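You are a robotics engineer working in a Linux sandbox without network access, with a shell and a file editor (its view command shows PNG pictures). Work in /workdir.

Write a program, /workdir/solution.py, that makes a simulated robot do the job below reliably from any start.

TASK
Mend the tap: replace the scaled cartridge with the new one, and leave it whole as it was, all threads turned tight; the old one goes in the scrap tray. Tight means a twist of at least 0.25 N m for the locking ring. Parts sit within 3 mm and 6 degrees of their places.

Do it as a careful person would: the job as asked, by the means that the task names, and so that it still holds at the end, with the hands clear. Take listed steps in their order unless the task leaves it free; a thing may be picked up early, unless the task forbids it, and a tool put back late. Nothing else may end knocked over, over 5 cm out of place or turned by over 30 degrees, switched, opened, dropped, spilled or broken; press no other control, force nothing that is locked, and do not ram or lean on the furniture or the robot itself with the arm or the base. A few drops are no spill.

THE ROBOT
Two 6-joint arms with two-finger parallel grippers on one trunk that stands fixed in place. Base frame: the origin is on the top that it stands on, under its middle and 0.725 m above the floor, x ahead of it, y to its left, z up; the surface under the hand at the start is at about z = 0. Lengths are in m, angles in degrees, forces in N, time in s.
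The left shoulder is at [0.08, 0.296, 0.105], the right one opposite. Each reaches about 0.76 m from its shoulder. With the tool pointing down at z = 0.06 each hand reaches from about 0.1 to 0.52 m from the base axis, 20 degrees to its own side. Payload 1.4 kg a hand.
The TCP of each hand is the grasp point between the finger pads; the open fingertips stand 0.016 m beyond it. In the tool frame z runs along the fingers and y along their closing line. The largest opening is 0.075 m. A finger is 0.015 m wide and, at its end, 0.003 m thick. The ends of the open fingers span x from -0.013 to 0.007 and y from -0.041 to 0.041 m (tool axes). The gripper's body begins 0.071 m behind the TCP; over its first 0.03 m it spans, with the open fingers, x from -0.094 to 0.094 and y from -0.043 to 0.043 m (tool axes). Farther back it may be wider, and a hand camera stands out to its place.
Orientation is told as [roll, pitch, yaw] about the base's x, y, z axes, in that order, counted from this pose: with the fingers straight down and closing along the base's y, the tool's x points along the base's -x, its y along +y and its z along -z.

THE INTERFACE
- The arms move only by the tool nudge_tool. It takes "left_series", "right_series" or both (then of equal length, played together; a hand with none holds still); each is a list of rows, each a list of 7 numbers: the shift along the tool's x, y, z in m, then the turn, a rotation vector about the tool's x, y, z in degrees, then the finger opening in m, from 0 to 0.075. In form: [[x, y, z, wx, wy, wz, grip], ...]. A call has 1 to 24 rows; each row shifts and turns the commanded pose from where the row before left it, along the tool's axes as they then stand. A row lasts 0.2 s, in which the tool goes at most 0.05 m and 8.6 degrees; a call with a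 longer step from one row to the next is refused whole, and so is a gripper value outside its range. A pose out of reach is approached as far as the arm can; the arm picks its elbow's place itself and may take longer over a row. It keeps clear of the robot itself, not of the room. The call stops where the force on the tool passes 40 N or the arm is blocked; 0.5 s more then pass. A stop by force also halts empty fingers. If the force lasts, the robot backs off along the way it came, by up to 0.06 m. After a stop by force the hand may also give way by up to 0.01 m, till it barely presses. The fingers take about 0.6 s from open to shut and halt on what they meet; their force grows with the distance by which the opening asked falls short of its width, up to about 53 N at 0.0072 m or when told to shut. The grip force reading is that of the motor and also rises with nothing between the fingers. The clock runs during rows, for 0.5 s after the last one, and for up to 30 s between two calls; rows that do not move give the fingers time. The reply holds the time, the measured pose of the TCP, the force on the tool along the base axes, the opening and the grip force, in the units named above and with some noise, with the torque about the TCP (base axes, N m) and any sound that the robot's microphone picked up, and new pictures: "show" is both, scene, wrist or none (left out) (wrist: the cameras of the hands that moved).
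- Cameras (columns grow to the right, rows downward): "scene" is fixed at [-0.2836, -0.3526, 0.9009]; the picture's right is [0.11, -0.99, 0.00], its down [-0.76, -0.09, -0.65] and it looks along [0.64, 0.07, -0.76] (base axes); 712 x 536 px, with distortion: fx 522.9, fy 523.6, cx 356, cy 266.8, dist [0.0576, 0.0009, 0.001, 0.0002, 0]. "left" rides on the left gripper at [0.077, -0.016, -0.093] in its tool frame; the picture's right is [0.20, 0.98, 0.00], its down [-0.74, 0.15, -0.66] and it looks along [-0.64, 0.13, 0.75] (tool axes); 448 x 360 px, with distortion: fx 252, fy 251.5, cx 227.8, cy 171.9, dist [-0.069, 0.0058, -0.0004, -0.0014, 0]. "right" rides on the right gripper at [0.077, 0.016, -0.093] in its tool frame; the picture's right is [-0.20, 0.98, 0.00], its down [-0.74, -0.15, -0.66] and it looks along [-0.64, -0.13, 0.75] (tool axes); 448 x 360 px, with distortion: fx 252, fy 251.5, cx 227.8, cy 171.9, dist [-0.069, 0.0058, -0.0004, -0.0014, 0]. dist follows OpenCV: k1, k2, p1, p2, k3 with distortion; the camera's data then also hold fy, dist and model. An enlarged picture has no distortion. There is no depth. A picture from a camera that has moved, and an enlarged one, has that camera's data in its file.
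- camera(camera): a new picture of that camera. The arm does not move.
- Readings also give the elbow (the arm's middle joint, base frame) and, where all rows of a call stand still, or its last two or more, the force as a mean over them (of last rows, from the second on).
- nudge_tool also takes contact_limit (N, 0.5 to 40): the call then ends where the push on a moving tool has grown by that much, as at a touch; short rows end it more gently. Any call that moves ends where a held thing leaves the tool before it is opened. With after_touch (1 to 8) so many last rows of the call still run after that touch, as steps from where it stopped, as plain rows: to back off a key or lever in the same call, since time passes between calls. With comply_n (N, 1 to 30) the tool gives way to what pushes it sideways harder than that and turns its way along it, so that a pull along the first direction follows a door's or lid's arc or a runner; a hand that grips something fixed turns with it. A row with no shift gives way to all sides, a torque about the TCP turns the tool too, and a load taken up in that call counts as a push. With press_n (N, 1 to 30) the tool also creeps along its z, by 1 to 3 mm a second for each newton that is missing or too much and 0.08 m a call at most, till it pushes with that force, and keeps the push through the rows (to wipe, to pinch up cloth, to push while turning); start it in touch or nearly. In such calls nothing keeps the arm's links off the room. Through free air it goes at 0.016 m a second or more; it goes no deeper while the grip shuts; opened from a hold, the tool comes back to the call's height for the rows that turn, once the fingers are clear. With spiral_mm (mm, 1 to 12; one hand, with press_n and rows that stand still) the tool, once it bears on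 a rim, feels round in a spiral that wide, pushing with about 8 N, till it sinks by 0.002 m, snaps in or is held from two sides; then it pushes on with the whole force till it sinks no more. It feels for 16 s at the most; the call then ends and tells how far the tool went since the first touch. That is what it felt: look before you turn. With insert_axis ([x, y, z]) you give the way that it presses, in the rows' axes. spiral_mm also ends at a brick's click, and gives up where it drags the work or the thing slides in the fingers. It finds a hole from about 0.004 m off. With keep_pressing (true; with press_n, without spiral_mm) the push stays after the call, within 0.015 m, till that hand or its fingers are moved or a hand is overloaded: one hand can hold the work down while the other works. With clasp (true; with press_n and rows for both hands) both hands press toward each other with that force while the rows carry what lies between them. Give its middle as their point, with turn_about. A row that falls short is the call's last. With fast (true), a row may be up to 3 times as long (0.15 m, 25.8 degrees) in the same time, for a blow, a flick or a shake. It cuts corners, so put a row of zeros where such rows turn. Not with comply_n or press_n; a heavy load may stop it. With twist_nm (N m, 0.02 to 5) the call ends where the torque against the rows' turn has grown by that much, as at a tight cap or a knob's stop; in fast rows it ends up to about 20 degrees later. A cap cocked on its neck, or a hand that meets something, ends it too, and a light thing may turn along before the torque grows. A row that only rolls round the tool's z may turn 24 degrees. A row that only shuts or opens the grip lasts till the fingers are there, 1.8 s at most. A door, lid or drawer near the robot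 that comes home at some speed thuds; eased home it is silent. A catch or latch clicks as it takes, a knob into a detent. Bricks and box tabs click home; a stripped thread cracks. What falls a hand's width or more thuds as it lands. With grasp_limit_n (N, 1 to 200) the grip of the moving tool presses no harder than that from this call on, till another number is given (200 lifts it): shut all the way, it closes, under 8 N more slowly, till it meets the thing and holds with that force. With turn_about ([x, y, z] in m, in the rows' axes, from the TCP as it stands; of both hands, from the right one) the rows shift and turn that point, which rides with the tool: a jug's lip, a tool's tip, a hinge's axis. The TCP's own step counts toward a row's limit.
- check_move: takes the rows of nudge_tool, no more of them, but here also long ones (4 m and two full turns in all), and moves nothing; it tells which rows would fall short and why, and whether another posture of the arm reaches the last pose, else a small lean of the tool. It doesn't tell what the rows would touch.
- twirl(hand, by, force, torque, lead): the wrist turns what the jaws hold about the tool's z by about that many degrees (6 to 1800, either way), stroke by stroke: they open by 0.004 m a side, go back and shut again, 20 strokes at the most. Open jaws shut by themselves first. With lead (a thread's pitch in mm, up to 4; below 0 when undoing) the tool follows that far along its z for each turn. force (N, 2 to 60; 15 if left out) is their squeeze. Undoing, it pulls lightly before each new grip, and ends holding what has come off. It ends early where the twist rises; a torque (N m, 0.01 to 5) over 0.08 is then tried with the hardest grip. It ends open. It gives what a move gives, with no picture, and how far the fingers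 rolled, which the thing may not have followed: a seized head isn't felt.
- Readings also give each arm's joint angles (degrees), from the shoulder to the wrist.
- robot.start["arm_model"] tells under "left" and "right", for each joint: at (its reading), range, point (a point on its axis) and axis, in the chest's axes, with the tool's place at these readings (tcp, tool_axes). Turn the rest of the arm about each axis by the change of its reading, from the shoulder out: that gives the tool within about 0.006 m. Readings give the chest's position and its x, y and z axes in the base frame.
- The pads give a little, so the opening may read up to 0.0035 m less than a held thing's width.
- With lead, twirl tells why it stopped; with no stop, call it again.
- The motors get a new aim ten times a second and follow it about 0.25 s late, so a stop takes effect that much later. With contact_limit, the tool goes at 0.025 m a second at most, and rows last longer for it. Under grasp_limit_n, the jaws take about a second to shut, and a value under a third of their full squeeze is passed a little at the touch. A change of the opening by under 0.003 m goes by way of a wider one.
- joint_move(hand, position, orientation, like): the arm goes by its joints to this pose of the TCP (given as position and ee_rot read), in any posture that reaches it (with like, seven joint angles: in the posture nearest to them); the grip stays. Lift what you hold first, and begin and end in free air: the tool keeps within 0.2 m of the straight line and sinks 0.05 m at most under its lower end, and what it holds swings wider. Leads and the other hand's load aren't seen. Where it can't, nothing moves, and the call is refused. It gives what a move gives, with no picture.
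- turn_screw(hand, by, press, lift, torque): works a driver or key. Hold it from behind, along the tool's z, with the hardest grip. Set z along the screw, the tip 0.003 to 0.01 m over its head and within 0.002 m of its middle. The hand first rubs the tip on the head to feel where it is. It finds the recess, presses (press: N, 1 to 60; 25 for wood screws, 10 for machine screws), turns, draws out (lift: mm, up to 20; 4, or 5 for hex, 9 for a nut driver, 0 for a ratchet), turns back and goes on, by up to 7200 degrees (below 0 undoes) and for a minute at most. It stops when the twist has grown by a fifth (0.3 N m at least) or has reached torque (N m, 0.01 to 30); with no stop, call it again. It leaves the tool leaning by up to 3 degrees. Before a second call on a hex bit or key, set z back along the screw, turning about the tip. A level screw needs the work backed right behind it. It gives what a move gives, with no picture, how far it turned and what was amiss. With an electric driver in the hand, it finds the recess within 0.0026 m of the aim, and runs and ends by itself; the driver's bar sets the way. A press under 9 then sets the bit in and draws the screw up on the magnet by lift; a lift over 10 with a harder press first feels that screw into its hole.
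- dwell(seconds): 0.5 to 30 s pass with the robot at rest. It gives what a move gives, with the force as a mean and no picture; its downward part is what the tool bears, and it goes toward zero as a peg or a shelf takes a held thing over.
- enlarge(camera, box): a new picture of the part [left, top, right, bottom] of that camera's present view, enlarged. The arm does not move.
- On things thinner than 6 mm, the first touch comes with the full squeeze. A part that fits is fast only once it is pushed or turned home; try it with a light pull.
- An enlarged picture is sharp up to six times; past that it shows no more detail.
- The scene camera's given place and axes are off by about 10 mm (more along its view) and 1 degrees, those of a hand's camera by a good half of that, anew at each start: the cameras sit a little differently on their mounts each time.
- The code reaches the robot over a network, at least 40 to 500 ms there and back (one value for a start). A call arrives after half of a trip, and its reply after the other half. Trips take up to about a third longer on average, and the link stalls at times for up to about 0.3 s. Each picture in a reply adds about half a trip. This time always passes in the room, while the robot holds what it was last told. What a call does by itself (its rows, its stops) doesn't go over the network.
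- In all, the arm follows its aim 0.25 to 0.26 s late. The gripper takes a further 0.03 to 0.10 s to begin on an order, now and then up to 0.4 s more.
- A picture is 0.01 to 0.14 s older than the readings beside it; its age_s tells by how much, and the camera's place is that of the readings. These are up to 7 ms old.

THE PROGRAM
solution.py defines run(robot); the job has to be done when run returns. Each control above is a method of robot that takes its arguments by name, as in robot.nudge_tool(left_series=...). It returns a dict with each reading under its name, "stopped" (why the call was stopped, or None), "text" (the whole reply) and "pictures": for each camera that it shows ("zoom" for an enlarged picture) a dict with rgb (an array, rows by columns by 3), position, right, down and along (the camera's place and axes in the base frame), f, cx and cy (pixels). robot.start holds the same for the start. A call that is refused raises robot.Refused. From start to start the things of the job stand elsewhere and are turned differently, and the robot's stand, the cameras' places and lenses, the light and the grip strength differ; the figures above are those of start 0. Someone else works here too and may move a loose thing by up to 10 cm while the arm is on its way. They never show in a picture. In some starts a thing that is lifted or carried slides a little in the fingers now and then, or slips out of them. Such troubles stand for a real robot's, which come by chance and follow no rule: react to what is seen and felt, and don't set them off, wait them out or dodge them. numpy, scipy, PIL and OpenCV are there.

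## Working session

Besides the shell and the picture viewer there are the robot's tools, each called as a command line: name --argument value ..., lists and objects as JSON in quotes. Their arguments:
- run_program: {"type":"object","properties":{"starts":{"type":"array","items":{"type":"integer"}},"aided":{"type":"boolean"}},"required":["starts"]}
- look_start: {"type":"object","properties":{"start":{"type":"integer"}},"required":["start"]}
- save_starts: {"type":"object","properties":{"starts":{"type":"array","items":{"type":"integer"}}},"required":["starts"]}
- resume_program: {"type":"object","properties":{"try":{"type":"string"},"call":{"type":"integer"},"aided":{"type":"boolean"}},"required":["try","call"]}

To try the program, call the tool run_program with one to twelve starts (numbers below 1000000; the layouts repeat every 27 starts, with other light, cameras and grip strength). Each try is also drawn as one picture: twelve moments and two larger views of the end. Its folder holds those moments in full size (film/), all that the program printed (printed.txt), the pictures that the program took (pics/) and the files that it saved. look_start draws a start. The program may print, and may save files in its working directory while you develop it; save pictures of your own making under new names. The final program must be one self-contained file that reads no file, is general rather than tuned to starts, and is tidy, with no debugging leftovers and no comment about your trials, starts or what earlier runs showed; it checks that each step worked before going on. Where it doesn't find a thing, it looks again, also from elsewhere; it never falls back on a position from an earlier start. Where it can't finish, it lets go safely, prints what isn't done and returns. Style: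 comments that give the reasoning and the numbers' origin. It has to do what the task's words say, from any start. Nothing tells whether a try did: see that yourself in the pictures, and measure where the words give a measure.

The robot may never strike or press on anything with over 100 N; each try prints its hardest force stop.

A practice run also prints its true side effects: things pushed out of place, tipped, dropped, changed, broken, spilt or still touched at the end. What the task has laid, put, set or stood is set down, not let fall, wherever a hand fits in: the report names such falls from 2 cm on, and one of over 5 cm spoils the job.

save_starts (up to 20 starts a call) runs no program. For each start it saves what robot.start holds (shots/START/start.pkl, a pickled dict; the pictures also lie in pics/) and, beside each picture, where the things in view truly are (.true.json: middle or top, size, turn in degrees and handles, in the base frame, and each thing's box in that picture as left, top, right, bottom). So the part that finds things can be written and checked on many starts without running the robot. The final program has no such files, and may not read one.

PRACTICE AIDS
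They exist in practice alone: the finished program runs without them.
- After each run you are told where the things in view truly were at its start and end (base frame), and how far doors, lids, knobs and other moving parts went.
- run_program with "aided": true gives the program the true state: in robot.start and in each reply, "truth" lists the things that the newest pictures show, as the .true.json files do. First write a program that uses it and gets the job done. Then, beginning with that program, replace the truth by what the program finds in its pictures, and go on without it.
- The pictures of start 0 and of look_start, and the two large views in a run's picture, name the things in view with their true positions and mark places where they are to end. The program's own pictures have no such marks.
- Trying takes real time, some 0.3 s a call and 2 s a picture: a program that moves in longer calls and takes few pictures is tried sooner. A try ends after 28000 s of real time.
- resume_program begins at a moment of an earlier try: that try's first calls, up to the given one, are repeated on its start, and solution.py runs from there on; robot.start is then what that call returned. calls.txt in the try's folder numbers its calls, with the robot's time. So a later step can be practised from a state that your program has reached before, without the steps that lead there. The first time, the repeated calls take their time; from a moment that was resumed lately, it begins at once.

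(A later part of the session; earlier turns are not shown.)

```bash
cd /workdir; cat dev/s2_fit.py
```

```text
# ---------------------------------------------------------------------------- outlines
# An outline is a function of the camera's place, in the thing's own frame, and gives a list
# of Edges. Its sizes are in millimetres.

class Edges:
    """Points on an edge, with the edge's direction and its outward side at each."""

    def __init__(self, points, along, outward, kind, seen=True):
        self.points, self.kind = points, kind
        self.along = np.broadcast_to(along, points.shape)
        self.outward = np.broadcast_to(outward, points.shape)
        self.seen = np.broadcast_to(seen, len(points)).copy()


def corner(eye, points, out, face, kind, bevel=0.0, sharp=False):
    """Where an upright wall meets a level face that looks up (1) or down (-1).

    A sharp corner shows if either of the two is in sight. Any other one shows only against
    the background, where the rays graze it.
    """
    along, diagonal = np.cross(UP, out), out + face * UP
    rays = eye - points + bevel * diagonal
    normals = unit(np.cross(rays, along))
    normals *= np.sign((normals * diagonal).sum(1))[:, None]
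    wall, lid = (rays * out).sum(1) > 0, rays[:, 2] * face > 0
    return Edges(eye - rays + bevel * normals, along, normals, kind, wall | lid if sharp else wall ^ lid)


def side(eye, start, end, low, high, bevel, kind, count):
    """The upper and the lower edge of a slab's side, which runs anticlockwise from start to end."""
    points = np.linspace([*start, 0], [*end, 0], count + 2)[1:-1]
    out = np.cross(unit(points[-1] - points[0]), UP)
    return [corner(eye, points + UP * z, out, face, kind, bevel) for z, face in ((low, -1), (high, 1))]


def rim(eye, radius, z, face, kind, count, bevel=0.0, sharp=False, at=(0, 0)):
    """The upper (1) or lower (-1) rim of an upright cylinder."""
    out = compass(count)
    return corner(eye, out * radius + [*at, z], out, face, kind, bevel, sharp)


def circle(eye, radius, z, face, kind, count, at=(0, 0)):
    """A circle on a level face: a hole, a dot or the foot of a neck."""
    out = compass(count)
    return Edges(out * radius + [*at, z], np.cross(UP, out), out, kind, (eye[2] - z) * face > 0)


def flanks(eye, radius, low, high, kind, count):
    """The two straight edges of an upright cylinder."""
    distance = length(eye[:2])
    angle = np.arctan2(eye[1], eye[0]) + np.arccos(min(1, radius / distance)) * np.repeat([-1, 1], count)
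    out = np.stack([np.cos(angle), np.sin(angle), 0 * angle], 1)
    heights = np.tile(np.linspace(low, high, count), 2)
    return Edges(out * radius + np.outer(heights, UP), UP, out, kind, distance > radius)


def behind_post(edges, eye, radius, low, high):
    """Mark as unseen what an upright cylinder on the axis hides."""
    for edge in edges:
        points, ray = edge.points, eye - edge.points
        span = np.sort((np.array([low, high]) - points[:, 2:]) / (ray[:, 2:] + 1e-9), 1)
        first, last = np.maximum(span[:, 0], 0), np.minimum(span[:, 1], 1)
        nearest = -(points[:, :2] * ray[:, :2]).sum(1) / (length(ray[:, :2]) ** 2 + 1e-9)
        gap = length((points + np.clip(nearest, first, last)[:, None] * ray)[:, :2])
        edge.seen &= (first >= last) | (gap > radius)
    return edges


def behind_box(edges, eye, low, high):
    """Mark as unseen what a box with these corners hides."""
    for edge in edges:
        span = np.sort((np.array([low, high])[:, None] - edge.points) / (eye - edge.points + 1e-9), 0)
        edge.seen &= np.maximum(span[0].max(1), 0) >= np.minimum(span[1].min(1), 1)
    return edges


def placed(outline, eye, pose):
    """The edges of a thing that has this pose on another."""
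    axes, at = pose[:3, :3], place(pose) / MM
    return [Edges(edge.points @ axes.T + at, edge.along @ axes.T, edge.outward @ axes.T, edge.kind, edge.seen)
            for edge in outline((eye - at) @ axes)]


def stem_outline(eye):
    return [flanks(eye, 4.42, 48, 63, "any", 6), rim(eye, 4.42, 65.8, 1, "any", 16, 2.5)]


def neck_outline(eye):
    neck = [rim(eye, 12, 46, 1, "bright", 32, 1.1), flanks(eye, 12, 41, 44, "bright", 2)]
    return behind_post(neck, eye, 5.5, 46.1, 67) + behind_post(stem_outline(eye), eye, 11.5, 36, 45.5)


def cartridge_outline(eye, body, collar, foot):
    edges = [rim(eye, 17.5, foot, -1, body, 48), flanks(eye, 17.5, 9, 33, body, 10),
             rim(eye, 17.5, 35.4, 1, body, 48, 1.1), circle(eye, 12, 35.4, 1, collar, 32)]
    behind_post(behind_post(edges, eye, 11.9, 35.5, 47), eye, 5.5, 46, 67)
    return edges + behind_post(neck_outline(eye), eye, 17.5, 0, 35)


def new_cartridge_outline(eye):
    return cartridge_outline(eye, "blue", "not blue", 7.35)  # the blue begins over a white foot


def old_cartridge_outline(eye):
    return cartridge_outline(eye, "any", "bright", 0)


def bore_outline(eye, radius, depth):
    """A cup as seen from below: its bore, and through that the hole in its top."""
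    hole = circle(eye, 13, depth, -1, "any", 32)
    hole.seen &= apart(hole.points + (eye - hole.points) * depth / (depth - eye[2] + 1e-9), (0, 0)) < radius - 1
    return [circle(eye, radius, 0, -1, "any", 40), hole]


def ring_outline(eye):
    return [rim(eye, 25, 26, 1, "any", 64, sharp=True), rim(eye, 25, 0, -1, "any", 64, sharp=True),
            flanks(eye, 25, 2, 23, "any", 6), circle(eye, 13, 26, 1, "any", 40), *bore_outline(eye, 22.65, 23.4)]


def dome_outline(eye):
    return [rim(eye, 28.5, 33.15, 1, "any", 64, 4.15), rim(eye, 28.5, 0, -1, "any", 64, sharp=True),
            flanks(eye, 28.5, 2, 29, "any", 6), circle(eye, 13, 35.4, 1, "any", 40), *bore_outline(eye, 25.9, 32)]


def handle_outline(eye):
    """The hub with its bore, the lever along -y, and the blue and the red dot on it."""
    hub = [rim(eye, 21.35, 24.8, 1, "any", 64, 1.5), rim(eye, 22, 0, -1, "any", 32, sharp=True),
           circle(eye, 6.7, 0, -1, "any", 24)]
    edges = behind_box(hub, eye, (-13, -79, 16), (13, -14, 26))
    corners = [(-10.8, -26), (-10.8, -77.85), (10.8, -77.85), (10.8, -26)]
    for start, end, count in zip(corners, corners[1:], (14, 6, 14)):
        edges += behind_post(side(eye, start, end, 17.3, 25.5, 3, "any", count), eye, 22, 0, 25)
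    return edges + [circle(eye, 3, 25.9, 1, kind, 16, (x, -62.85)) for x, kind in ((5, "blue"), (-5, "red"))]


def plate_outline(eye):
    """The blue plate, its two lugs along x and their bolts, as far as the tap's body leaves them in view."""
    edges = []
    for sign in (1, -1):
        for start, end, top, count in (((45, -45), (45, -14), 6, 10), ((45, 14), (45, 45), 6, 10),
                                       ((45, 45), (-45, 45), 6, 30), ((49, -12.15), (67.45, -12.15), 3.8, 7),
                                       ((67.45, -12.15), (67.45, 12.15), 3.8, 8), ((67.45, 12.15), (49, 12.15), 3.8, 7)):
            edges += side(eye, sign * np.array(start), sign * np.array(end), 0, top, 1.3, "blue", count)
        edges.append(rim(eye, 4.5, 6.8, 1, "bright", 12, at=(sign * 57.3, 0)))
    behind_box(edges, eye, (-43, -43, 0), (43, 43, 6))
    behind_box(edges, eye, (-19, -103, 18), (19, 0, 54))  # the spout
    return behind_post(edges, eye, 32, 0, 62)


# One finger, going round from its inner root over the tip to its outer root; y counts from the pad.
FINGER = np.array([[-26.2, 0.4, -10.5], [-5.1, -0.1, 13.4], [5.6, 0.2, 14.2],
                   [6.5, 2.6, 13.9], [6.6, 7.5, -13.5], [6.7, 19.9, -43.6]])


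def fingers_outline(eye, opening):
    edges = []
    for sign in (-1, 1):
        corners = (FINGER + [0, opening / MM / 2, 0]) * [1, sign, 1]
        for start, end, count in zip(corners, corners[1:], (14, 5, 2, 10, 10)):
            points, along = np.linspace(start, end, count + 2)[1:-1], unit(end - start)
            edges.append(Edges(points, along, unit(-sign * np.cross(points - eye, along)), "dark"))
    return edges


def finger_points(opening):
    """The corners of the two fingers up to their roots, in the tool's frame."""
    corners = np.vstack([FINGER, [[7, 35, -70], [-40, 0, -45]]]) * MM + [0, opening / 2, 0]
    return corners, corners * [1, -1, 1]


# The gripper's body, as the robot's description gives it, in points too close for the stem to pass between.
BODY = np.array([[x, y, z] for x in np.linspace(-0.094, 0.094, 21) for y in np.linspace(-0.043, 0.043, 10)
                 for z in (-0.071, -0.086, -0.101) if z == -0.071 or abs(x) == 0.094 or abs(y) == 0.043])


def hand_points(opening):
    """Points on the fingers and on the gripper's body, in the tool's frame."""
    fingers = finger_points(opening)
    midway = [(corners + np.roll(corners, 1, 0))[[1, 4, 5]] / 2 for corners in fingers]
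    return np.vstack([*fingers, *midway, BODY])


# ---------------------------------------------------------------------------- fitting

def project(view, outline, pose):
    """For each kind of edge: its points that are in sight, their pixels and their outward normals."""
    edges = outline(apply(inverse(pose), view.eye) / MM)
    for kind in sorted({edge.kind for edge in edges if edge.seen.any()}):
        points, along, outward = (MM * np.concatenate([getattr(edge, name)[edge.seen] for edge in edges
                                                       if edge.kind == kind])
                                  for name in ("points", "along", "outward"))
        pixels, ahead, outside = (view.pixels(apply(pose, points + 0.1 * step)) for step in (0, along, outward))
        normals = unit(ahead - pixels + 1e-9)[:, ::-1] * [1, -1]
        yield kind, points, pixels, normals * np.sign((normals * (outside - pixels)).sum(1))[:, None]


def nearest_rise(image, pixels, normals, reach):
    """How far along each normal the image rises most, near ones preferred, and how steeply."""
    steps = np.arange(-np.ceil(reach) - 4, np.ceil(reach) + 5)
    lines = pixels[:, None] + steps[None, :, None] * normals[:, None]
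    across = (normals[:, ::-1] * [1, -1])[:, None]
    profile = sum(sample(image, lines + k * across) for k in (-1.5, 0, 1.5)) / 3
    slope = ndimage.gaussian_filter1d(profile, 1.0, axis=1, order=1)
    if slope.ndim == 3:
        slope = length(slope)
    worth = slope * np.exp(-0.5 * (steps / (1.2 * reach)) ** 2) * (np.abs(steps) <= reach)
    worth *= slope >= ndimage.maximum_filter1d(slope, 3, axis=1)
    line, best = np.arange(len(pixels)), np.clip(np.argmax(worth, 1), 1, len(steps) - 2)
    before, peak, after = (slope[line, best + k] for k in (-1, 0, 1))
    between = np.clip(0.5 * (before - after) / np.minimum(before - 2 * peak + after, -1e-6), -1, 1)
    return steps[best] + between, worth[line, best]


def slide(view, outline, pose, offsets, cell):
    """How well an outline matches the picture at each of these offsets."""
    blur = max(1, round(0.6 * cell * view.scale(place(pose))))
    score, count = np.zeros(len(offsets)), 0
    for kind, points, pixels, normals in project(view, outline, pose):
        if kind == "any":
            x, y = normals.T
            normals = np.stack([x * x - y * y, 2 * x * y], 1)
        field = sample(view.edge_field(kind, blur), view.pixels(apply(pose, points) + offsets[:, None]))
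        score += np.minimum((field * normals).sum(2), 1).sum(1)
        count += len(points)
    return score / np.sqrt(count + 1)


def fit(view, outline, guess, play, reach=0.005, pivot=None):
    """Move an outline onto the edges in a picture.

    play is how far the guess may be off along and about the axes of the pivot (its own, if
    none is given). Returns the pose, and which share and number of the points in sight lie
    on an edge of the picture.
    """
    pivot = guess if pivot is None else pivot
    play, change = np.array(play, float), np.zeros(6)
    scale = view.scale(place(guess))

    def posed(change):
        step = change * play
        return pivot @ shift(*step[:3]) @ turn(*step[3:]) @ inverse(pivot) @ guess

    def misses(change):
        return ((view.pixels(apply(posed(change), points)) - targets) * normals).sum(1)

    for search in np.clip(np.geomspace(reach, 0.0007, 6) * scale, 1.5, 60):
        found = []
        for kind, points, pixels, normals in project(view, outline, posed(change)):
            offset, slope = nearest_rise(view.contrast(kind), pixels, normals, search)
            # The cameras' grain gives slopes of up to 1.5 grey levels a pixel.
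            weight = np.clip((slope - 1.5) / 3, 0, 1)
            keep = view.shows(pixels, 3)
            found.append([item[keep] for item in (points, pixels + offset[:, None] * normals, normals, weight)])
        points, targets, normals, weights = (np.concatenate(item) for item in zip(*found))
        if len(points) < 12:
            return guess, 0.0, 0
        for tolerance in np.maximum(0.5, search * np.array([0.6, 0.6, 0.25, 0.25, 0.25])):
            miss = misses(change)
            slopes = np.stack([(misses(change + 1e-3 * axis) - miss) / 1e-3 for axis in np.eye(6)], 1)
            # Wrong edges fade out; neighbouring points err alike, so four count as one.
            weight = weights / (1 + (miss / tolerance) ** 2) ** 2 / tolerance ** 2 / 4
            change -= np.linalg.solve(slopes.T @ (weight[:, None] * slopes) + np.eye(6),
                                      slopes.T @ (weight * miss) + change)
    matched = (np.abs(misses(change)) < max(0.7, 0.0003 * scale)) & (weights > 0)
    return posed(change), matched.mean(), matched.sum()


def merit(result):
    """Of two fits the better one has the larger share of its points on edges, and more of them."""
    _, share, count = result
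    return share ** 2 * count


def seek(view, outline, guesses, spans, play, axes=np.eye(4), cell=0.002):
    """Slide each guess through a box with these axes, fit from the best places, and return the best fit."""
    offsets = lattice(spans, cell) @ axes[:3, :3].T
    scores, fits = np.array([slide(view, outline, guess, offsets, cell) for guess in guesses]), []
    while len(fits) < 6 and np.isfinite(scores).any():  # mirror images in the chrome make false optima
        which, where = np.unravel_index(np.argmax(scores), scores.shape)
        scores[which, length(offsets - offsets[where]) < 1.5 * cell] = -np.inf
        pose = shift(*offsets[where]) @ guesses[which]
        fits.append(fit(view, outline, pose, play, 1.5 * cell, frame(axes[:3, :3], place(pose))))
    return max(fits, key=merit)


# ---------------------------------------------------------------------------- the parts

def around(pose, radius, height):
    """Points on a cylinder that stands at this pose."""
    foot = compass(24) * radius
    return apply(pose, np.vstack([foot, foot + UP * height]))


def swing(hold):
    """The angle from the fingers to the held part's axis; 0 when it is held from straight above."""
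    return np.copysign(180 - tilt(hold), hold[0, 2])


def endwise(hold):
    """Whether the fingers close on the part's foot and top, and not on its sides."""
    return abs(hold[1, 2]) > 0.7


class Part:
    """A part of the tap. Its frame is at the middle of its foot; sizes are given in millimetres.

    posts: upright cylinders (y, radius, low, high) that together hold it, the gripped one first.
    grip: the TCP's height over the foot, such that the fingertips, 16 mm lower, stay clear of
    the table, the spout and the thread. seat: the foot's height on the tap. entry: the foot's height
    where the part begins to be guided. falls: the tilts at which it can lie when toppled.
    covers: cylinders (radius, low, high) that hide or confuse its edges when it is on the tap.
    """

    def __init__(self, name, outline, posts, grip, seat, entry, falls, covers):
        self.name, self.outline, self.falls, self.covers = name, outline, falls, covers
        self.grip, self.seat, self.entry = grip * MM, seat * MM, entry * MM
        self.blocks = [around(shift(0, y, low), radius, high - low) for y, radius, low, high in np.array(posts) * MM]
        self.points, self.middle = np.vstack(self.blocks), self.blocks[0].mean(0)
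        self.radius, self.height = posts[0][1] * MM, self.points[:, 2].max()

    def width(self, hold):
        return self.height if endwise(hold) else 2 * self.radius

    def seated_outline(self, eye):
        edges = self.outline(eye)
        for cover in self.covers:
            behind_post(edges, eye, *cover)
        return edges

    def resting(self, turned, spot):
        """The pose in which the part, turned so, rests on the table with its middle over a spot."""
        lowest = apply(turned, self.points)[:, 2].min()
        return shift(*spot - [*apply(turned, self.middle)[:2], lowest]) @ turned

    def turns(self, tilts):
        """The ways in which it can be turned at these tilts, as far as they look different."""
        if self is not HANDLE:
            return [turn(z=yaw) @ turn(y=angle) for angle in tilts for yaw in range(0, 360, 15 if angle == 90 else 360)]
        # On its side the handle rolls 8 degrees, until the lever's edge lies on the table too.
        return [turn(z=yaw) @ turn(y=angle) @ turn(z=8 * np.sin(np.radians(angle)))
                for angle in tilts for yaw in range(0, 360, 6)]


CARTRIDGE = dict(posts=[(0, 17.5, 0, 36), (0, 12, 36, 46), (0, 4.5, 46, 66)], grip=41, seat=42, entry=62,
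                 falls=[90], covers=[(22, -50, 20)])
OLD = Part("scaled cartridge", old_cartridge_outline, **CARTRIDGE)
NEW = Part("new cartridge", new_cartridge_outline, **CARTRIDGE)
RING = Part("locking ring", ring_outline, [(0, 25, 0, 26)], grip=22, seat=53.8, entry=67,
            falls=[90, 180], covers=[(12.5, 0, 34), (5.5, 0, 54)])
DOME = Part("cover dome", dome_outline, [(0, 28.5, 0, 36)], grip=24, seat=52.8, entry=82,
            falls=[90, 180], covers=[(29.5, -50, 1), (13.5, 0, 36), (5.5, 0, 56)])
HANDLE = Part("handle", handle_outline, [(0, 22, 0, 26)] + [(y, 14, 16, 26) for y in (-33, -50, -67)],
              grip=22, seat=89, entry=108, falls=[90, -90, 180], covers=[])


def tap_outline(stack, doubtful=None):
    """The outline of the tap with parts on it at these poses; a doubtful one only hides."""
    def outline(eye):
        edges = plate_outline(eye)
        if DOME not in stack:
            edges.append(circle(eye, 28, 52, 1, "brass", 64))
            behind_post(edges, eye, 22, 53, 63)  # the thread
        for part, pose in stack.items():
            behind_post(edges, eye, part.radius / MM + 2, pose[2, 3] / MM, (pose[2, 3] + part.height) / MM + 2)
        if HANDLE in stack:
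            behind_box(edges, eye, (-14, -81, 104), (14, 0, 117))
        # A feature high on the axis pins down the tilt far better than the flat plate does.
        top = HANDLE if HANDLE in stack else next(iter(stack), doubtful)
        if top is not doubtful:
            shown = handle_outline if top is HANDLE else stem_outline if RING in stack else neck_outline
            edges += placed(shown, eye, stack[top])
        return edges
    return outline


# ---------------------------------------------------------------------------- searching

def peaks(score, spacing, least, count):
    """The cells of the highest local maxima."""
    cells = np.argwhere((score >= ndimage.maximum_filter(score, spacing)) & (score > least))
    return [tuple(cell) for cell in sorted(cells, key=lambda cell: -score[tuple(cell)])[:count]]


TABLE_CELL = 0.005
TABLE = grid((0.25, 0), 0.85, TABLE_CELL)  # all that the arms can reach


def blue_spots(view):
    """Places on the table with something blue. The leaflet's drawings have no wood round them."""
    blue, wood = (view.from_above(view.colour(name), TABLE + UP * 0.01) for name in ("blue", "wood"))
    blue, wood = ndimage.gaussian_filter(blue, 2.0), ndimage.uniform_filter(wood, 25)
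    return [TABLE[cell] for cell in peaks(blue * (wood > 0.15), 9, 0.12, 5)]


def odd_spots(view):
    """Places with a small patch that is unlike the table or the tray round it."""
    ground = view.colour("ground")
    odd, ground = (view.from_above(image, TABLE + UP * 0.02) for image in (1 - ground, ground))
    patch = ndimage.gaussian_filter(odd, 2.0) - ndimage.uniform_filter(odd, 19)
    return [TABLE[cell] for cell in peaks(patch * (ndimage.uniform_filter(ground, 19) > 0.4), 9, 0.1, 30)]


def guess_tap(view, near):
    """Where about this place the plate's shape best matches the blue; it may be half a turn off."""
    cell = 0.002
    area = grid(near, 0.16, cell, 0.005)
    image = view.from_above(view.colour("blue") - 0.5 * view.colour("wood"), area).astype(np.float32)
    spots = grid((0, 0), 0.084, cell).reshape(-1, 3)
    best = (-np.inf, None)
    for yaw in range(0, 360, 6):
        local = apply(turn(z=-yaw), spots) / MM
        x, y = np.abs(local[:, :2]).T
        outside = np.minimum(np.maximum(x - 45, y - 45), np.maximum(x - 67, y - 12))
        # Chrome mirrors both blue and wood, so what lies behind the tap tells nothing.
        marks = [Edges(local + UP * 5, UP, UP, "blue", outside < 14)]
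        eye = apply(turn(z=-yaw), view.eye - near) / MM
        behind_box(behind_post(marks, eye, 29, 0, 110), eye, (-15, -100, 20), (15, 0, 116))
        pattern = (np.where(outside < 0, 1, -0.5) * marks[0].seen).reshape(-1, int(len(spots) ** 0.5))
        score = cv2.matchTemplate(image, pattern.astype(np.float32), cv2.TM_CCORR) / np.abs(pattern).sum() ** 0.5
        row, column = np.array(np.unravel_index(np.argmax(score), score.shape)) + len(pattern) // 2
        if score.max() > best[0]:
            best = (score.max(), shift(*area[row, column, :2]) @ turn(z=yaw))
    return best[1]


def measure_tap(view, guess, stack):
    """Fit the whole tap to a rough guess. Returns its pose, or None if the picture does not bear it out."""
    fits = []
    for flip in (0, 180):  # the plate is alike both ways round: the handle decides
        guesses = [guess @ turn(z=flip + yaw) for yaw in (-8, 0, 8)]
        pose = seek(view, tap_outline(stack, HANDLE), guesses, (0.018, 0.018, 0), [0.012] * 3 + [3, 3, 6], cell=0.003)[0]
        fits.append(fit(view, tap_outline(stack), pose, [0.004] * 3 + [1.5] * 3, 0.004))
    support = [count - count * (1 / share - 1) if count else 0 for _, share, count in fits]  # hits less misses
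    pose, share, count = fits[np.argmax(support)]
    return pose if share > 0.5 and count > 50 and np.ptp(support) > 20 else None


def has_colour(view, part, pose):
    """Tell the parts of like shape apart: only the ring is brass and only the new cartridge blue."""
    inside = np.vstack([part.middle + (part.blocks[0] - part.middle) * size for size in (0.6, 0.85)])
    name, owner = ("blue", NEW) if part in (OLD, NEW) else ("brass", RING)
    return (sample(view.colour(name), view.pixels(apply(pose, inside))[None]).mean() > 0.25) == (part is owner)


def edge_on(view, pose):
    """Whether neither end of a round part shows. It is then little more than two parallel lines."""
    return abs(unit(place(pose) - view.eye) @ pose[:3, 2]) < 0.27


def stands_out(view, part, pose, least):
    """Whether the table or the tray shows round at least this share of a part, but not all through it.

    Even chrome mirrors the table over less than two thirds of itself.
    """
    inside = np.zeros_like(view.hidden)
    for block in part.blocks:
        cv2.fillConvexPoly(inside, view.hull(apply(pose, block)), 1)
    distance, ground = ndimage.distance_transform_edt(1 - inside) / view.scale(place(pose)), view.colour("ground")
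    beside = (distance > 0.001) & (distance < 0.005) & (view.hidden == 0)
    return beside.any() and ground[beside].mean() > least and ground[inside > 0].mean() < 0.7


# Shares of an outline that lie on edges. A part in plain view gets 0.6 to 0.95, but chrome
# that mirrors the table as little as 0.35.
SURE, LIKELY = 0.47, 0.33


def measure_loose(view, part, spot, level):
    """Fit a part that stands or lies on the table near a spot. Returns its pose and its share on edges, or 0."""
    def on_ground(eye):  # what chrome mirrors can drown its edges, but it is seldom the table's colour
        edges = part.outline(eye)
        return edges + [Edges(edge.points, edge.along, edge.outward, "ground", edge.seen) for edge in edges]

    def best(tilts):
        guesses = [part.resting(level @ turned, spot) for turned in part.turns(tilts)]
        span = 0.052 if part is HANDLE else 0.04  # the spot may be on the lever, or on a cartridge's neck
        pose = seek(view, on_ground, guesses, (span, span, 0), [0.008] * 3 + [2.5, 2.5, 8], level, 0.004)[0]
        # The table's height, by the readings, is uncertain too: that moves the part along the line of sight.
        guesses = [shift(*unit(place(pose) - view.eye) * depth) @ pose for depth in (0, -0.008, 0.008, -0.016, 0.016)]
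        return seek(view, part.outline, guesses, (0.002, 0.002, 0), [0.005] * 3 + [2, 2, 4], view.pose)

    found = best([0])
    if found[1] < 0.8 or found[2] < 60:  # a good fit to a small piece of the outline proves little
        toppled = best(part.falls)
        found = toppled if merit(toppled) > 1.3 * merit(found) else found
    pose, share, count = found
    # The leaflet and the robot are full of parallel lines; a true part may be at the table's edge, though.
    ground = 0.85 if share < SURE else 0.72 if edge_on(view, pose) else 0.45
    if count <= 30 or not has_colour(view, part, pose) or not stands_out(view, part, pose, ground):
        return pose, 0.0
    # The size tells the distance to 15 mm; the table's height, by the readings, lies between -5 and 7.
    ray, foot = place(pose) - view.eye, apply(pose, part.points)[:, 2].min()
    return shift(*ray / ray[2] * (np.clip(foot, -0.005, 0.007) - foot)) @ pose, share


def measure_tray(view):
    """The middle of the largest red patch with wood beside it, and which share of the tray that is."""
    area = TABLE + UP * 0.015
    red, wood = (view.from_above(view.colour(name), area) > 0.5 for name in ("red", "wood"))
    beside_wood = ndimage.uniform_filter(wood * 1.0, 9) > 0.3
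    labels, count = ndimage.label(ndimage.binary_propagation(red & beside_wood, mask=ndimage.binary_closing(red)))
    if not count:
        return None, 0.0
    patch = area[labels == 1 + np.argmax(np.bincount(labels.ravel())[1:])][:, :2].astype(np.float32)
    middle, _, _ = cv2.minAreaRect(patch)
    return np.array([*middle, 0.0]), cv2.contourArea(cv2.convexHull(patch)) / (0.13 * 0.11)
```

```bash
cd /workdir; cat dev/s1_base.py; cat dev/hook.py
```

```text
"""Mend a mixer tap: strip it, scrap the scaled cartridge, fit the new one and rebuild it.

The order is the leaflet's: handle, cover dome, locking ring and cartridge come off, and go
back the other way round. The arm nearest to the tap does the work; the other one only
passes on what the first cannot reach.

The arm's readings are wrong by millimetres and degrees, but they are steady. So nothing is
aimed by them alone: a hand's camera measures both the held part and its seat, and the hand
moves by the difference. Poses are 4 x 4 matrices in the base frame, lengths are in metres
and angles in degrees. The sizes of the parts were measured from enlarged pictures.
"""
from collections import Counter
from contextlib import suppress
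from copy import copy
from itertools import islice, product

import cv2
import numpy as np
from numpy.linalg import inv as inverse
from scipy import ndimage
from scipy.spatial.transform import Rotation

MM = 0.001
UP = np.array([0.0, 0.0, 1.0])
HANGING = np.diag([-1.0, 1.0, -1.0])  # the tool's axes at roll = pitch = yaw = 0


class Trouble(Exception):
    """A step has gone wrong."""


# ---------------------------------------------------------------------------- geometry

def frame(axes=np.eye(3), at=(0, 0, 0)):
    pose = np.eye(4)
    pose[:3, :3], pose[:3, 3] = axes, at
    return pose


def shift(x=0.0, y=0.0, z=0.0):
    return frame(at=(x, y, z))


def turn(x=0.0, y=0.0, z=0.0):
    """The pose of a turn by this rotation vector."""
    return frame(Rotation.from_rotvec([x, y, z], degrees=True).as_matrix())


def about(point, turned):
    """The same turn, made about a point."""
    return shift(*point) @ turned @ shift(*-point)


def apply(pose, points):
    return np.asarray(points) @ pose[:3, :3].T + pose[:3, 3]


def place(pose):
    return pose[:3, 3]


def angles(pose):
    """The rotation vector of a pose."""
    return Rotation.from_matrix(pose[:3, :3]).as_rotvec(degrees=True)


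def length(vector):
    return np.linalg.norm(vector, axis=-1)


def unit(vector):
    return vector / length(vector)[..., None]


def apart(a, b):
    """The distance between points as seen from above."""
    return length(np.asarray(a)[..., :2] - np.asarray(b)[..., :2])


def heading(vector):
    return np.degrees(np.arctan2(vector[1], vector[0]))


def tilt(pose):
    return np.degrees(np.arccos(np.clip(pose[2, 2], -1, 1)))


def upright(pose):
    """The same pose, stood straight on the table."""
    return shift(*place(pose)[:2]) @ turn(z=heading(pose[:3, 0]))


def compass(count):
    """Level unit vectors, evenly spread."""
    angle = np.arange(count) * 2 * np.pi / count
    return np.stack([np.cos(angle), np.sin(angle), 0 * angle], 1)


def lattice(spans, cell):
    """Offsets that fill a box of these half sizes."""
    steps = [np.arange(-round(span / cell), round(span / cell) + 1) * cell for span in spans]
    return np.stack(np.meshgrid(*steps, indexing="ij"), -1).reshape(-1, 3)


def grid(centre, half, cell, z=0.0):
    """A square of points on a level plane: x grows with the row and y with the column."""
    steps = np.arange(-round(half / cell), round(half / cell) + 1) * cell
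    return np.stack(np.meshgrid(centre[0] + steps, centre[1] + steps, [z], indexing="ij"), -1)[:, :, 0]


# ---------------------------------------------------------------------------- pictures

def sample(image, pixels):
    pixels = pixels.astype(np.float32)
    return cv2.remap(image, pixels[..., 0], pixels[..., 1], cv2.INTER_LINEAR, borderMode=cv2.BORDER_REPLICATE)


class View:
    """A picture with the pose and the lens of its camera."""

    def __init__(self, picture, wood=None):
        self.rgb = picture["rgb"].astype(np.float32)
        self.size = np.array(self.rgb.shape[1::-1])
        self.focal = np.array([picture["f"], picture.get("fy", picture["f"])])
        self.centre = np.array([picture["cx"], picture["cy"]])
        self.dist = np.array(picture.get("dist", np.zeros(5)), float)
        axes = np.array([picture["right"], picture["down"], picture["along"]]).T
        self.pose = frame(Rotation.from_matrix(axes).as_matrix(), picture["position"])
        self.hidden = np.zeros(self.rgb.shape[:2], np.uint8)
        # Logarithms of red and blue over green do not change with brightness, and a colour
        # cast only adds to them. Taking off the table's own values removes the cast.
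        red, green, blue = np.moveaxis(cv2.GaussianBlur(self.rgb, (0, 0), 0.7) + 4, -1, 0)
        tint = np.stack([np.log(red / green), np.log(blue / green)], -1)
        self.wood = self.wood_tint(tint) if wood is None else wood
        self.tint = tint - self.wood
        self.fields = {}

    @staticmethod
    def wood_tint(tint):
        """Under a neutral light the table's tint is about (0.23, -0.27); casts add up to 0.12."""
        usual = np.array([0.23, -0.27], np.float32)
        near = tint[length(tint - usual) < 0.17]
        if len(near) < 500:
            return usual
        warmth = near[:, 0] - near[:, 1]  # the floor can be in that range too, but it is paler
        return np.median(near[warmth > np.percentile(warmth, 80) - 0.1], 0)

    @property
    def eye(self):
        return place(self.pose)

    def pixels(self, points):
        local = apply(inverse(self.pose), points)
        flat = local[..., :2] / np.maximum(local[..., 2:], 1e-3)
        if self.dist.any():
            (x, y), (k1, k2, p1, p2, k3) = np.moveaxis(flat, -1, 0), self.dist
            r2 = np.minimum(x * x + y * y, 4)  # far outside the picture the lens model folds back
            k = 1 + r2 * (k1 + r2 * (k2 + r2 * k3))
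            flat = np.stack([x * k + 2 * p1 * x * y + p2 * (r2 + 2 * x * x),
                             y * k + p1 * (r2 + 2 * y * y) + 2 * p2 * x * y], -1)
        return flat * self.focal + self.centre

    def scale(self, point):
        """Pixels per metre at a point."""
        return self.focal[0] / max(apply(inverse(self.pose), point)[2], 0.02)

    def shows(self, pixels, margin=0):
        inside = np.all((pixels >= margin) & (pixels <= self.size - 1 - margin), -1)
        column, row = np.moveaxis(np.clip(pixels, 0, self.size - 1).round().astype(int), -1, 0)
        return inside & (self.hidden[row, column] == 0)

    def hull(self, points):
        return cv2.convexHull(np.clip(self.pixels(points), -9999, 9999).round().astype(np.int32))

    def hide(self, points):
        """Rule out what lies within the outline of these points, and a millimetre round it."""
        outline = self.hull(points)
        cv2.fillPoly(self.hidden, [outline], 1)
        cv2.polylines(self.hidden, [outline], True, 1, int(2 * MM * self.scale(points.mean(0))) + 3)

    def colour(self, name):
        """How surely, from 0 to 1, each pixel has this colour.

        Against the table's, the tint of the plate is (-0.48, 0.53), of the new cartridge
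        (-0.62, 0.64), of white or grey (-0.23, 0.27), of the tray (0.75, 0.1) and of brass
        (0, -0.6). Each ramp lies between its colour and the nearest other one.
        """
        u, v = np.moveaxis(self.tint, -1, 0)
        ramp = {"wood": lambda: (0.17 - np.hypot(u, v - 0.02)) / 0.05,
                "blue": lambda: ((v - u) / 2 - 0.38) / 0.07,
                "red": lambda: np.minimum(u - 0.17, v + 0.15) / 0.08,
                "brass": lambda: (-0.2 - v) / 0.1,
                "ground": lambda: np.maximum(self.colour("wood"), self.colour("red"))}[name]()
        return np.clip(ramp, 0, 1).astype(np.float32)

    def from_above(self, image, points):
        """The values of an image at a grid of points; 0 where the picture does not show them."""
        pixels = self.pixels(points)
        return sample(image, pixels) * self.shows(pixels)

    def ground_is(self, colour, spot, radius):
        """Whether the ground round a spot has this colour, as far as the picture shows it."""
        cells = grid(spot, radius, 0.003, spot[2])
        seen = self.shows(self.pixels(cells)) & (apart(cells, spot) < radius)
        return seen.sum() < 30 or self.from_above(self.colour(colour), cells)[seen].mean() > 0.8

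    def contrast(self, kind):
        """An image that rises where an edge of this kind is crossed outward."""
        red, green, blue = np.moveaxis(self.rgb, -1, 0)
        return {"blue": lambda: red - blue,
                "not blue": lambda: blue - red,
                "red": lambda: (green + blue) / 2 - red,
                "brass": lambda: blue - (red + green) / 2,
                "ground": lambda: 40 * self.colour("ground"),
                "dark": lambda: self.rgb.mean(2),
                "bright": lambda: -self.rgb.mean(2),
                "any": lambda: self.rgb / np.float32(3 ** 0.5)}[kind]()

    def edge_field(self, kind, blur):
        """Vectors of about unit length that cross the edges of this kind, smeared over some pixels.

        Edges of either sense have their angle doubled, which makes both senses alike. Wood and
        noise, with slopes of under 3 grey levels a pixel, hardly count.
        """
        if (kind, blur) not in self.fields:
            image = np.atleast_3d(self.contrast(kind))
            dx, dy = (ndimage.gaussian_filter(image, (1, 1, 0), order=order) for order in ((0, 1, 0), (1, 0, 0)))
            power = (dx * dx + dy * dy).sum(2) + 3 ** 2
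            if kind == "any":
                field = np.dstack([(dx * dx - dy * dy).sum(2) / power, 2 * (dx * dy).sum(2) / power])
            else:
                field = np.dstack([dx, dy]) / np.sqrt(power)[..., None]
            field[self.hidden > 0] = 0
            field = cv2.GaussianBlur(field, (0, 0), blur) * np.float32(np.hypot(1, blur / 1.5))
            field[[0, -1]] = field[:, [0, -1]] = 0  # so that it is zero outside the picture too
            self.fields[kind, blur] = field
        return self.fields[kind, blur]


# ======================= development hooks (not in the final file)
import pickle as _pk, time as _tm, re as _re, traceback as _tb, builtins as _bi, functools as _ft
np.set_printoptions(precision=1, suppress=True, linewidth=250)
_log = open("log.txt", "w"); _FITS = []; _VIEWS = []; _S = dict(depth=0, t=0.0, job=None, n=0)
def _say(*a): _log.write("%6.1f %s%s\n" % (_S["t"], " " * _S["depth"], " ".join(map(str, a)))); _log.flush()
def print(*a): _say("PRINT", *a); _bi.print("%.0f" % _S["t"], *a)
def _eul(T): return Rotation.from_matrix(T[:3, :3]).as_euler("xyz", degrees=True)
def _show(x):
    if isinstance(x, np.ndarray) and x.shape == (4, 4): return f"<{place(x) * 1000}{_eul(x)}>"
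    if isinstance(x, np.ndarray) and x.size <= 3: return str(x * 1000)
    if isinstance(x, (Part, Camera)): return x.name
    if isinstance(x, (list, tuple)): return "(" + ",".join(_show(i) for i in x[:4]) + ")"
    if isinstance(x, (float, np.floating)): return "%.4g" % x
    return str(x) if isinstance(x, (int, bool, str, np.integer, np.bool_, type(None))) else "."
class _Robot:
    def __init__(s, r): s._r = r; s.start = r.start; s.Refused = r.Refused; s.last = {}
    def __getattr__(s, name):
        def call(**k):
            if _S["t"] > _TEST.get("cap", 2200): raise RuntimeError("time cap")
            r = getattr(s._r, name)(**k); _S["n"] += 1; _S["t"] = r.get("time", _S["t"])
            if name == "nudge_tool":
                h = "left" if "left_series" in k else "right"; rows = np.array(k[h + "_series"])
                ex = [l for l in r["text"].split("\n") if not l.startswith(("left", "right", "time", "chest"))]
                _say(f"#{_S['n']} {h[0]} {len(rows)}r d={rows[:, :3].sum(0) * 1000} w={rows[:, 3:6].sum(0)} g={rows[-1, 6] * 1000:.0f}", {a: b for a, b in k.items() if "series" not in a} or "",
                     f"-> p={np.array(r[h + '_position']) * 1000} e={r[h + '_ee_rot']} F={r[h + '_wrist_force']} Tz={r[h + '_ft_torque'][2]} o={r[h + '_opening'] * 1000:.1f}", *[e[:150] for e in ex])
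            elif name == "check_move":
                if "short" in r["text"]: _say(f"#{_S['n']} check", r["text"][:130])
            elif name in ("camera", "enlarge"):
                T = r.get("truth"); s.last = {t["name"]: t for t in (T if isinstance(T, list) else T["things"])} if T else {}
                _S["truth"] = s.last
            else: _say(f"#{_S['n']}", name, k, r["text"][-200:])
            return r
        return call
def _trace(cls, names):
    for name in names:
        if not hasattr(cls, name): continue
        def wrap(f, name):
            @_ft.wraps(f)
            def g(self, *a, **k):
                _say(name.upper(), *map(_show, a)); _S["depth"] += 1; _S.setdefault("stack", []).append(name)
                try: out = f(self, *a, **k)
                finally: _S["depth"] -= 1; _S["stack"].pop()
                if out is not None and not isinstance(out, View): _say("=", _show(out))
                return out
            return g
        setattr(cls, name, wrap(getattr(cls, name), name))
_trace(Job, [n for n, f in vars(Job).items() if callable(f) and n not in ("__init__", "look", "look_round", "righted", "at_tap", "nearest_arm", "obstacles", "open_hand", "mistaken", "holds", "stances", "plate_in_view", "clear_height", "foot_height", "work", "roll", "pose_of", "place_of", "upward", "coaxial", "make_way", "insist")])
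_trace(Arm, ["calibrate", "press"])
_settle = Arm.settle
def _st(self, goal, tolerance=0.001, *a, **k):
    out = _settle(self, goal, tolerance, *a, **k)
    if out: _say("settled", _S["stack"][-1], "tol %.1f over %.1f miss %.1f" % (tolerance * 1000, (self.pose[2, 3] - goal[2, 3]) * 1000, length(place(self.pose) - place(goal)) * 1000))
    return out
Arm.settle = _st
_vinit = View.__init__
def _vi(self, picture, wood=None): _vinit(self, picture, wood); self.picture = picture; self.id = -1
View.__init__ = _vi
def _shot(cls):
    f = cls.shoot
    def g(self, box=None):
        v = f(self, box)
        if cls is Camera and isinstance(self, Arm): return v
        v.id = len(_VIEWS); j = _S["job"]
        _VIEWS.append(dict(pic={k: (cv2.imencode(".jpg", x, [cv2.IMWRITE_JPEG_QUALITY, 96, cv2.IMWRITE_JPEG_SAMPLING_FACTOR, cv2.IMWRITE_JPEG_SAMPLING_FACTOR_444])[1] if k == "rgb" else x) for k, x in v.picture.items()}, pose=v.pose, wood=v.wood, cam=self.name, n=_S["n"], t=_S["t"], where=list(_S.get("stack", [])), truth=_S.get("truth"),
                       stack={p.name: T for p, T in j.stack.items()} if j else None, held=getattr(getattr(self, "held", None), "name", None), hold=getattr(self, "hold", None), tap=j.tap if j else None, sag=getattr(self, "sag", None),
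                       width=getattr(self, "width", None), mount=getattr(self, "mount", np.eye(4))))
        return v
    cls.shoot = g
_shot(Camera); _shot(Arm)
_fit = fit; _seek = seek
def _note(tag, view, outline, guess, out):
    d = inverse(guess) @ out[0]
    _say(f"{tag} v{view.id} {outline.__name__[:-8]} {out[1]:.2f}/{out[2]} moved {place(d) * 1000}{angles(d)} -> {_show(out[0])}")
    _FITS.append(dict(v=view.id, name=outline.__name__, guess=guess, pose=out[0], share=out[1], count=out[2], where=list(_S.get("stack", [])), px=[p[2].astype(np.float16) for p in project(view, outline, out[0])]))
def fit(view, outline, guess, *a, **k):
    out = _fit(view, outline, guess, *a, **k)
    if not _S.get("seeking"): _note("fit", view, outline, guess, out)
    return out
def seek(view, outline, guesses, *a, **k):
    _S["seeking"] = True
    try: out = _seek(view, outline, guesses, *a, **k)
    finally: _S["seeking"] = False
    _note("seek", view, outline, guesses[0], out)
    return out
_init = Job.__init__
def _ini(self, robot): _init(self, robot); _S["job"] = self
Job.__init__ = _ini
import os as _os, json as _js
_TEST = _js.load(open("/workdir/dev/test.json")) if _os.path.exists("/workdir/dev/test.json") else {}
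_pick = Job.pick_up
def _pk_up(self, arm, part, hold):
    _pick(self, arm, part, hold)
    rng = _S.setdefault("rng", np.random.default_rng(int(self.scene.robot.start["pictures"]["scene"]["rgb"].sum())))
    todo = _S.setdefault("drops", [n for n in _TEST.get("drop", []) if rng.random() < _TEST.get("p", 1)])
    if part.name not in todo: return
    todo.remove(part.name)
    spot = self.free_spot([arm], part, []); b, r = arm.polar(shift(*spot))[:2]
    if rng.random() < _TEST.get("natural", .5):
        rows = arm.rows(arm.route(arm.pose, arm.above(arm.from_polar(b, r, HIGH, 10))), 0.045, 8.5); k = int(rng.integers(0, max(1, len(rows) - 2)))
        rows = rows[:k + 3]
        for row in rows[k:]: row[6] = 0.07
        print("TEST natural drop", part.name, k, len(rows)); arm.play(rows + rows[-1:] * 0 + [[0.] * 6 + [0.07]])
    else:
        roll = rng.choice([-90, 90, 0] if part is HANDLE else [0, 0, 45]); out = rng.uniform(55, 80); z = rng.uniform(.075, .11)
        arm.travel(arm.from_polar(b, max(r, .3), HIGH, 12, 0, roll)); arm.move([arm.from_polar(b, max(r, .3) + .02, HIGH, out, 0, roll), arm.from_polar(b, max(r, .3) + .02, z, out, 0, roll)])
        print("TEST tilted drop", part.name, roll, round(out), round(z, 3)); held = arm.held; arm.held = None
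        arm.play([[0.] * 6 + [0.075], [0., 0, -.04, 0, 0, 0, .075]]); arm.opening = .075; arm.move([arm.from_polar(b, max(r, .3), HIGH, out, 0, roll), arm.from_polar(b, max(r, .3), HIGH, 12, 0, roll)])
        arm.opening = 0.; arm.held = held; raise Trouble("test drop " + part.name)
Job.pick_up = _pk_up
if _TEST.get("cycle"):
    _ini0 = Job.__init__
    def _ini1(self, robot):
        _ini0(self, robot); self.undone = [(self.strip, HANDLE), (self.strip, DOME), (self.refit, DOME), (self.refit, HANDLE)] * _TEST["cycle"]
    Job.__init__ = _ini1
_run = run
def run(robot):
    try: _run(_Robot(robot))
    except Exception:
        _say("CRASH"); _say(_tb.format_exc()); _bi.print(_tb.format_exc()[-900:])
    finally:
        _pk.dump(dict(views=_VIEWS, fits=_FITS), open("log.pkl", "wb"))
```

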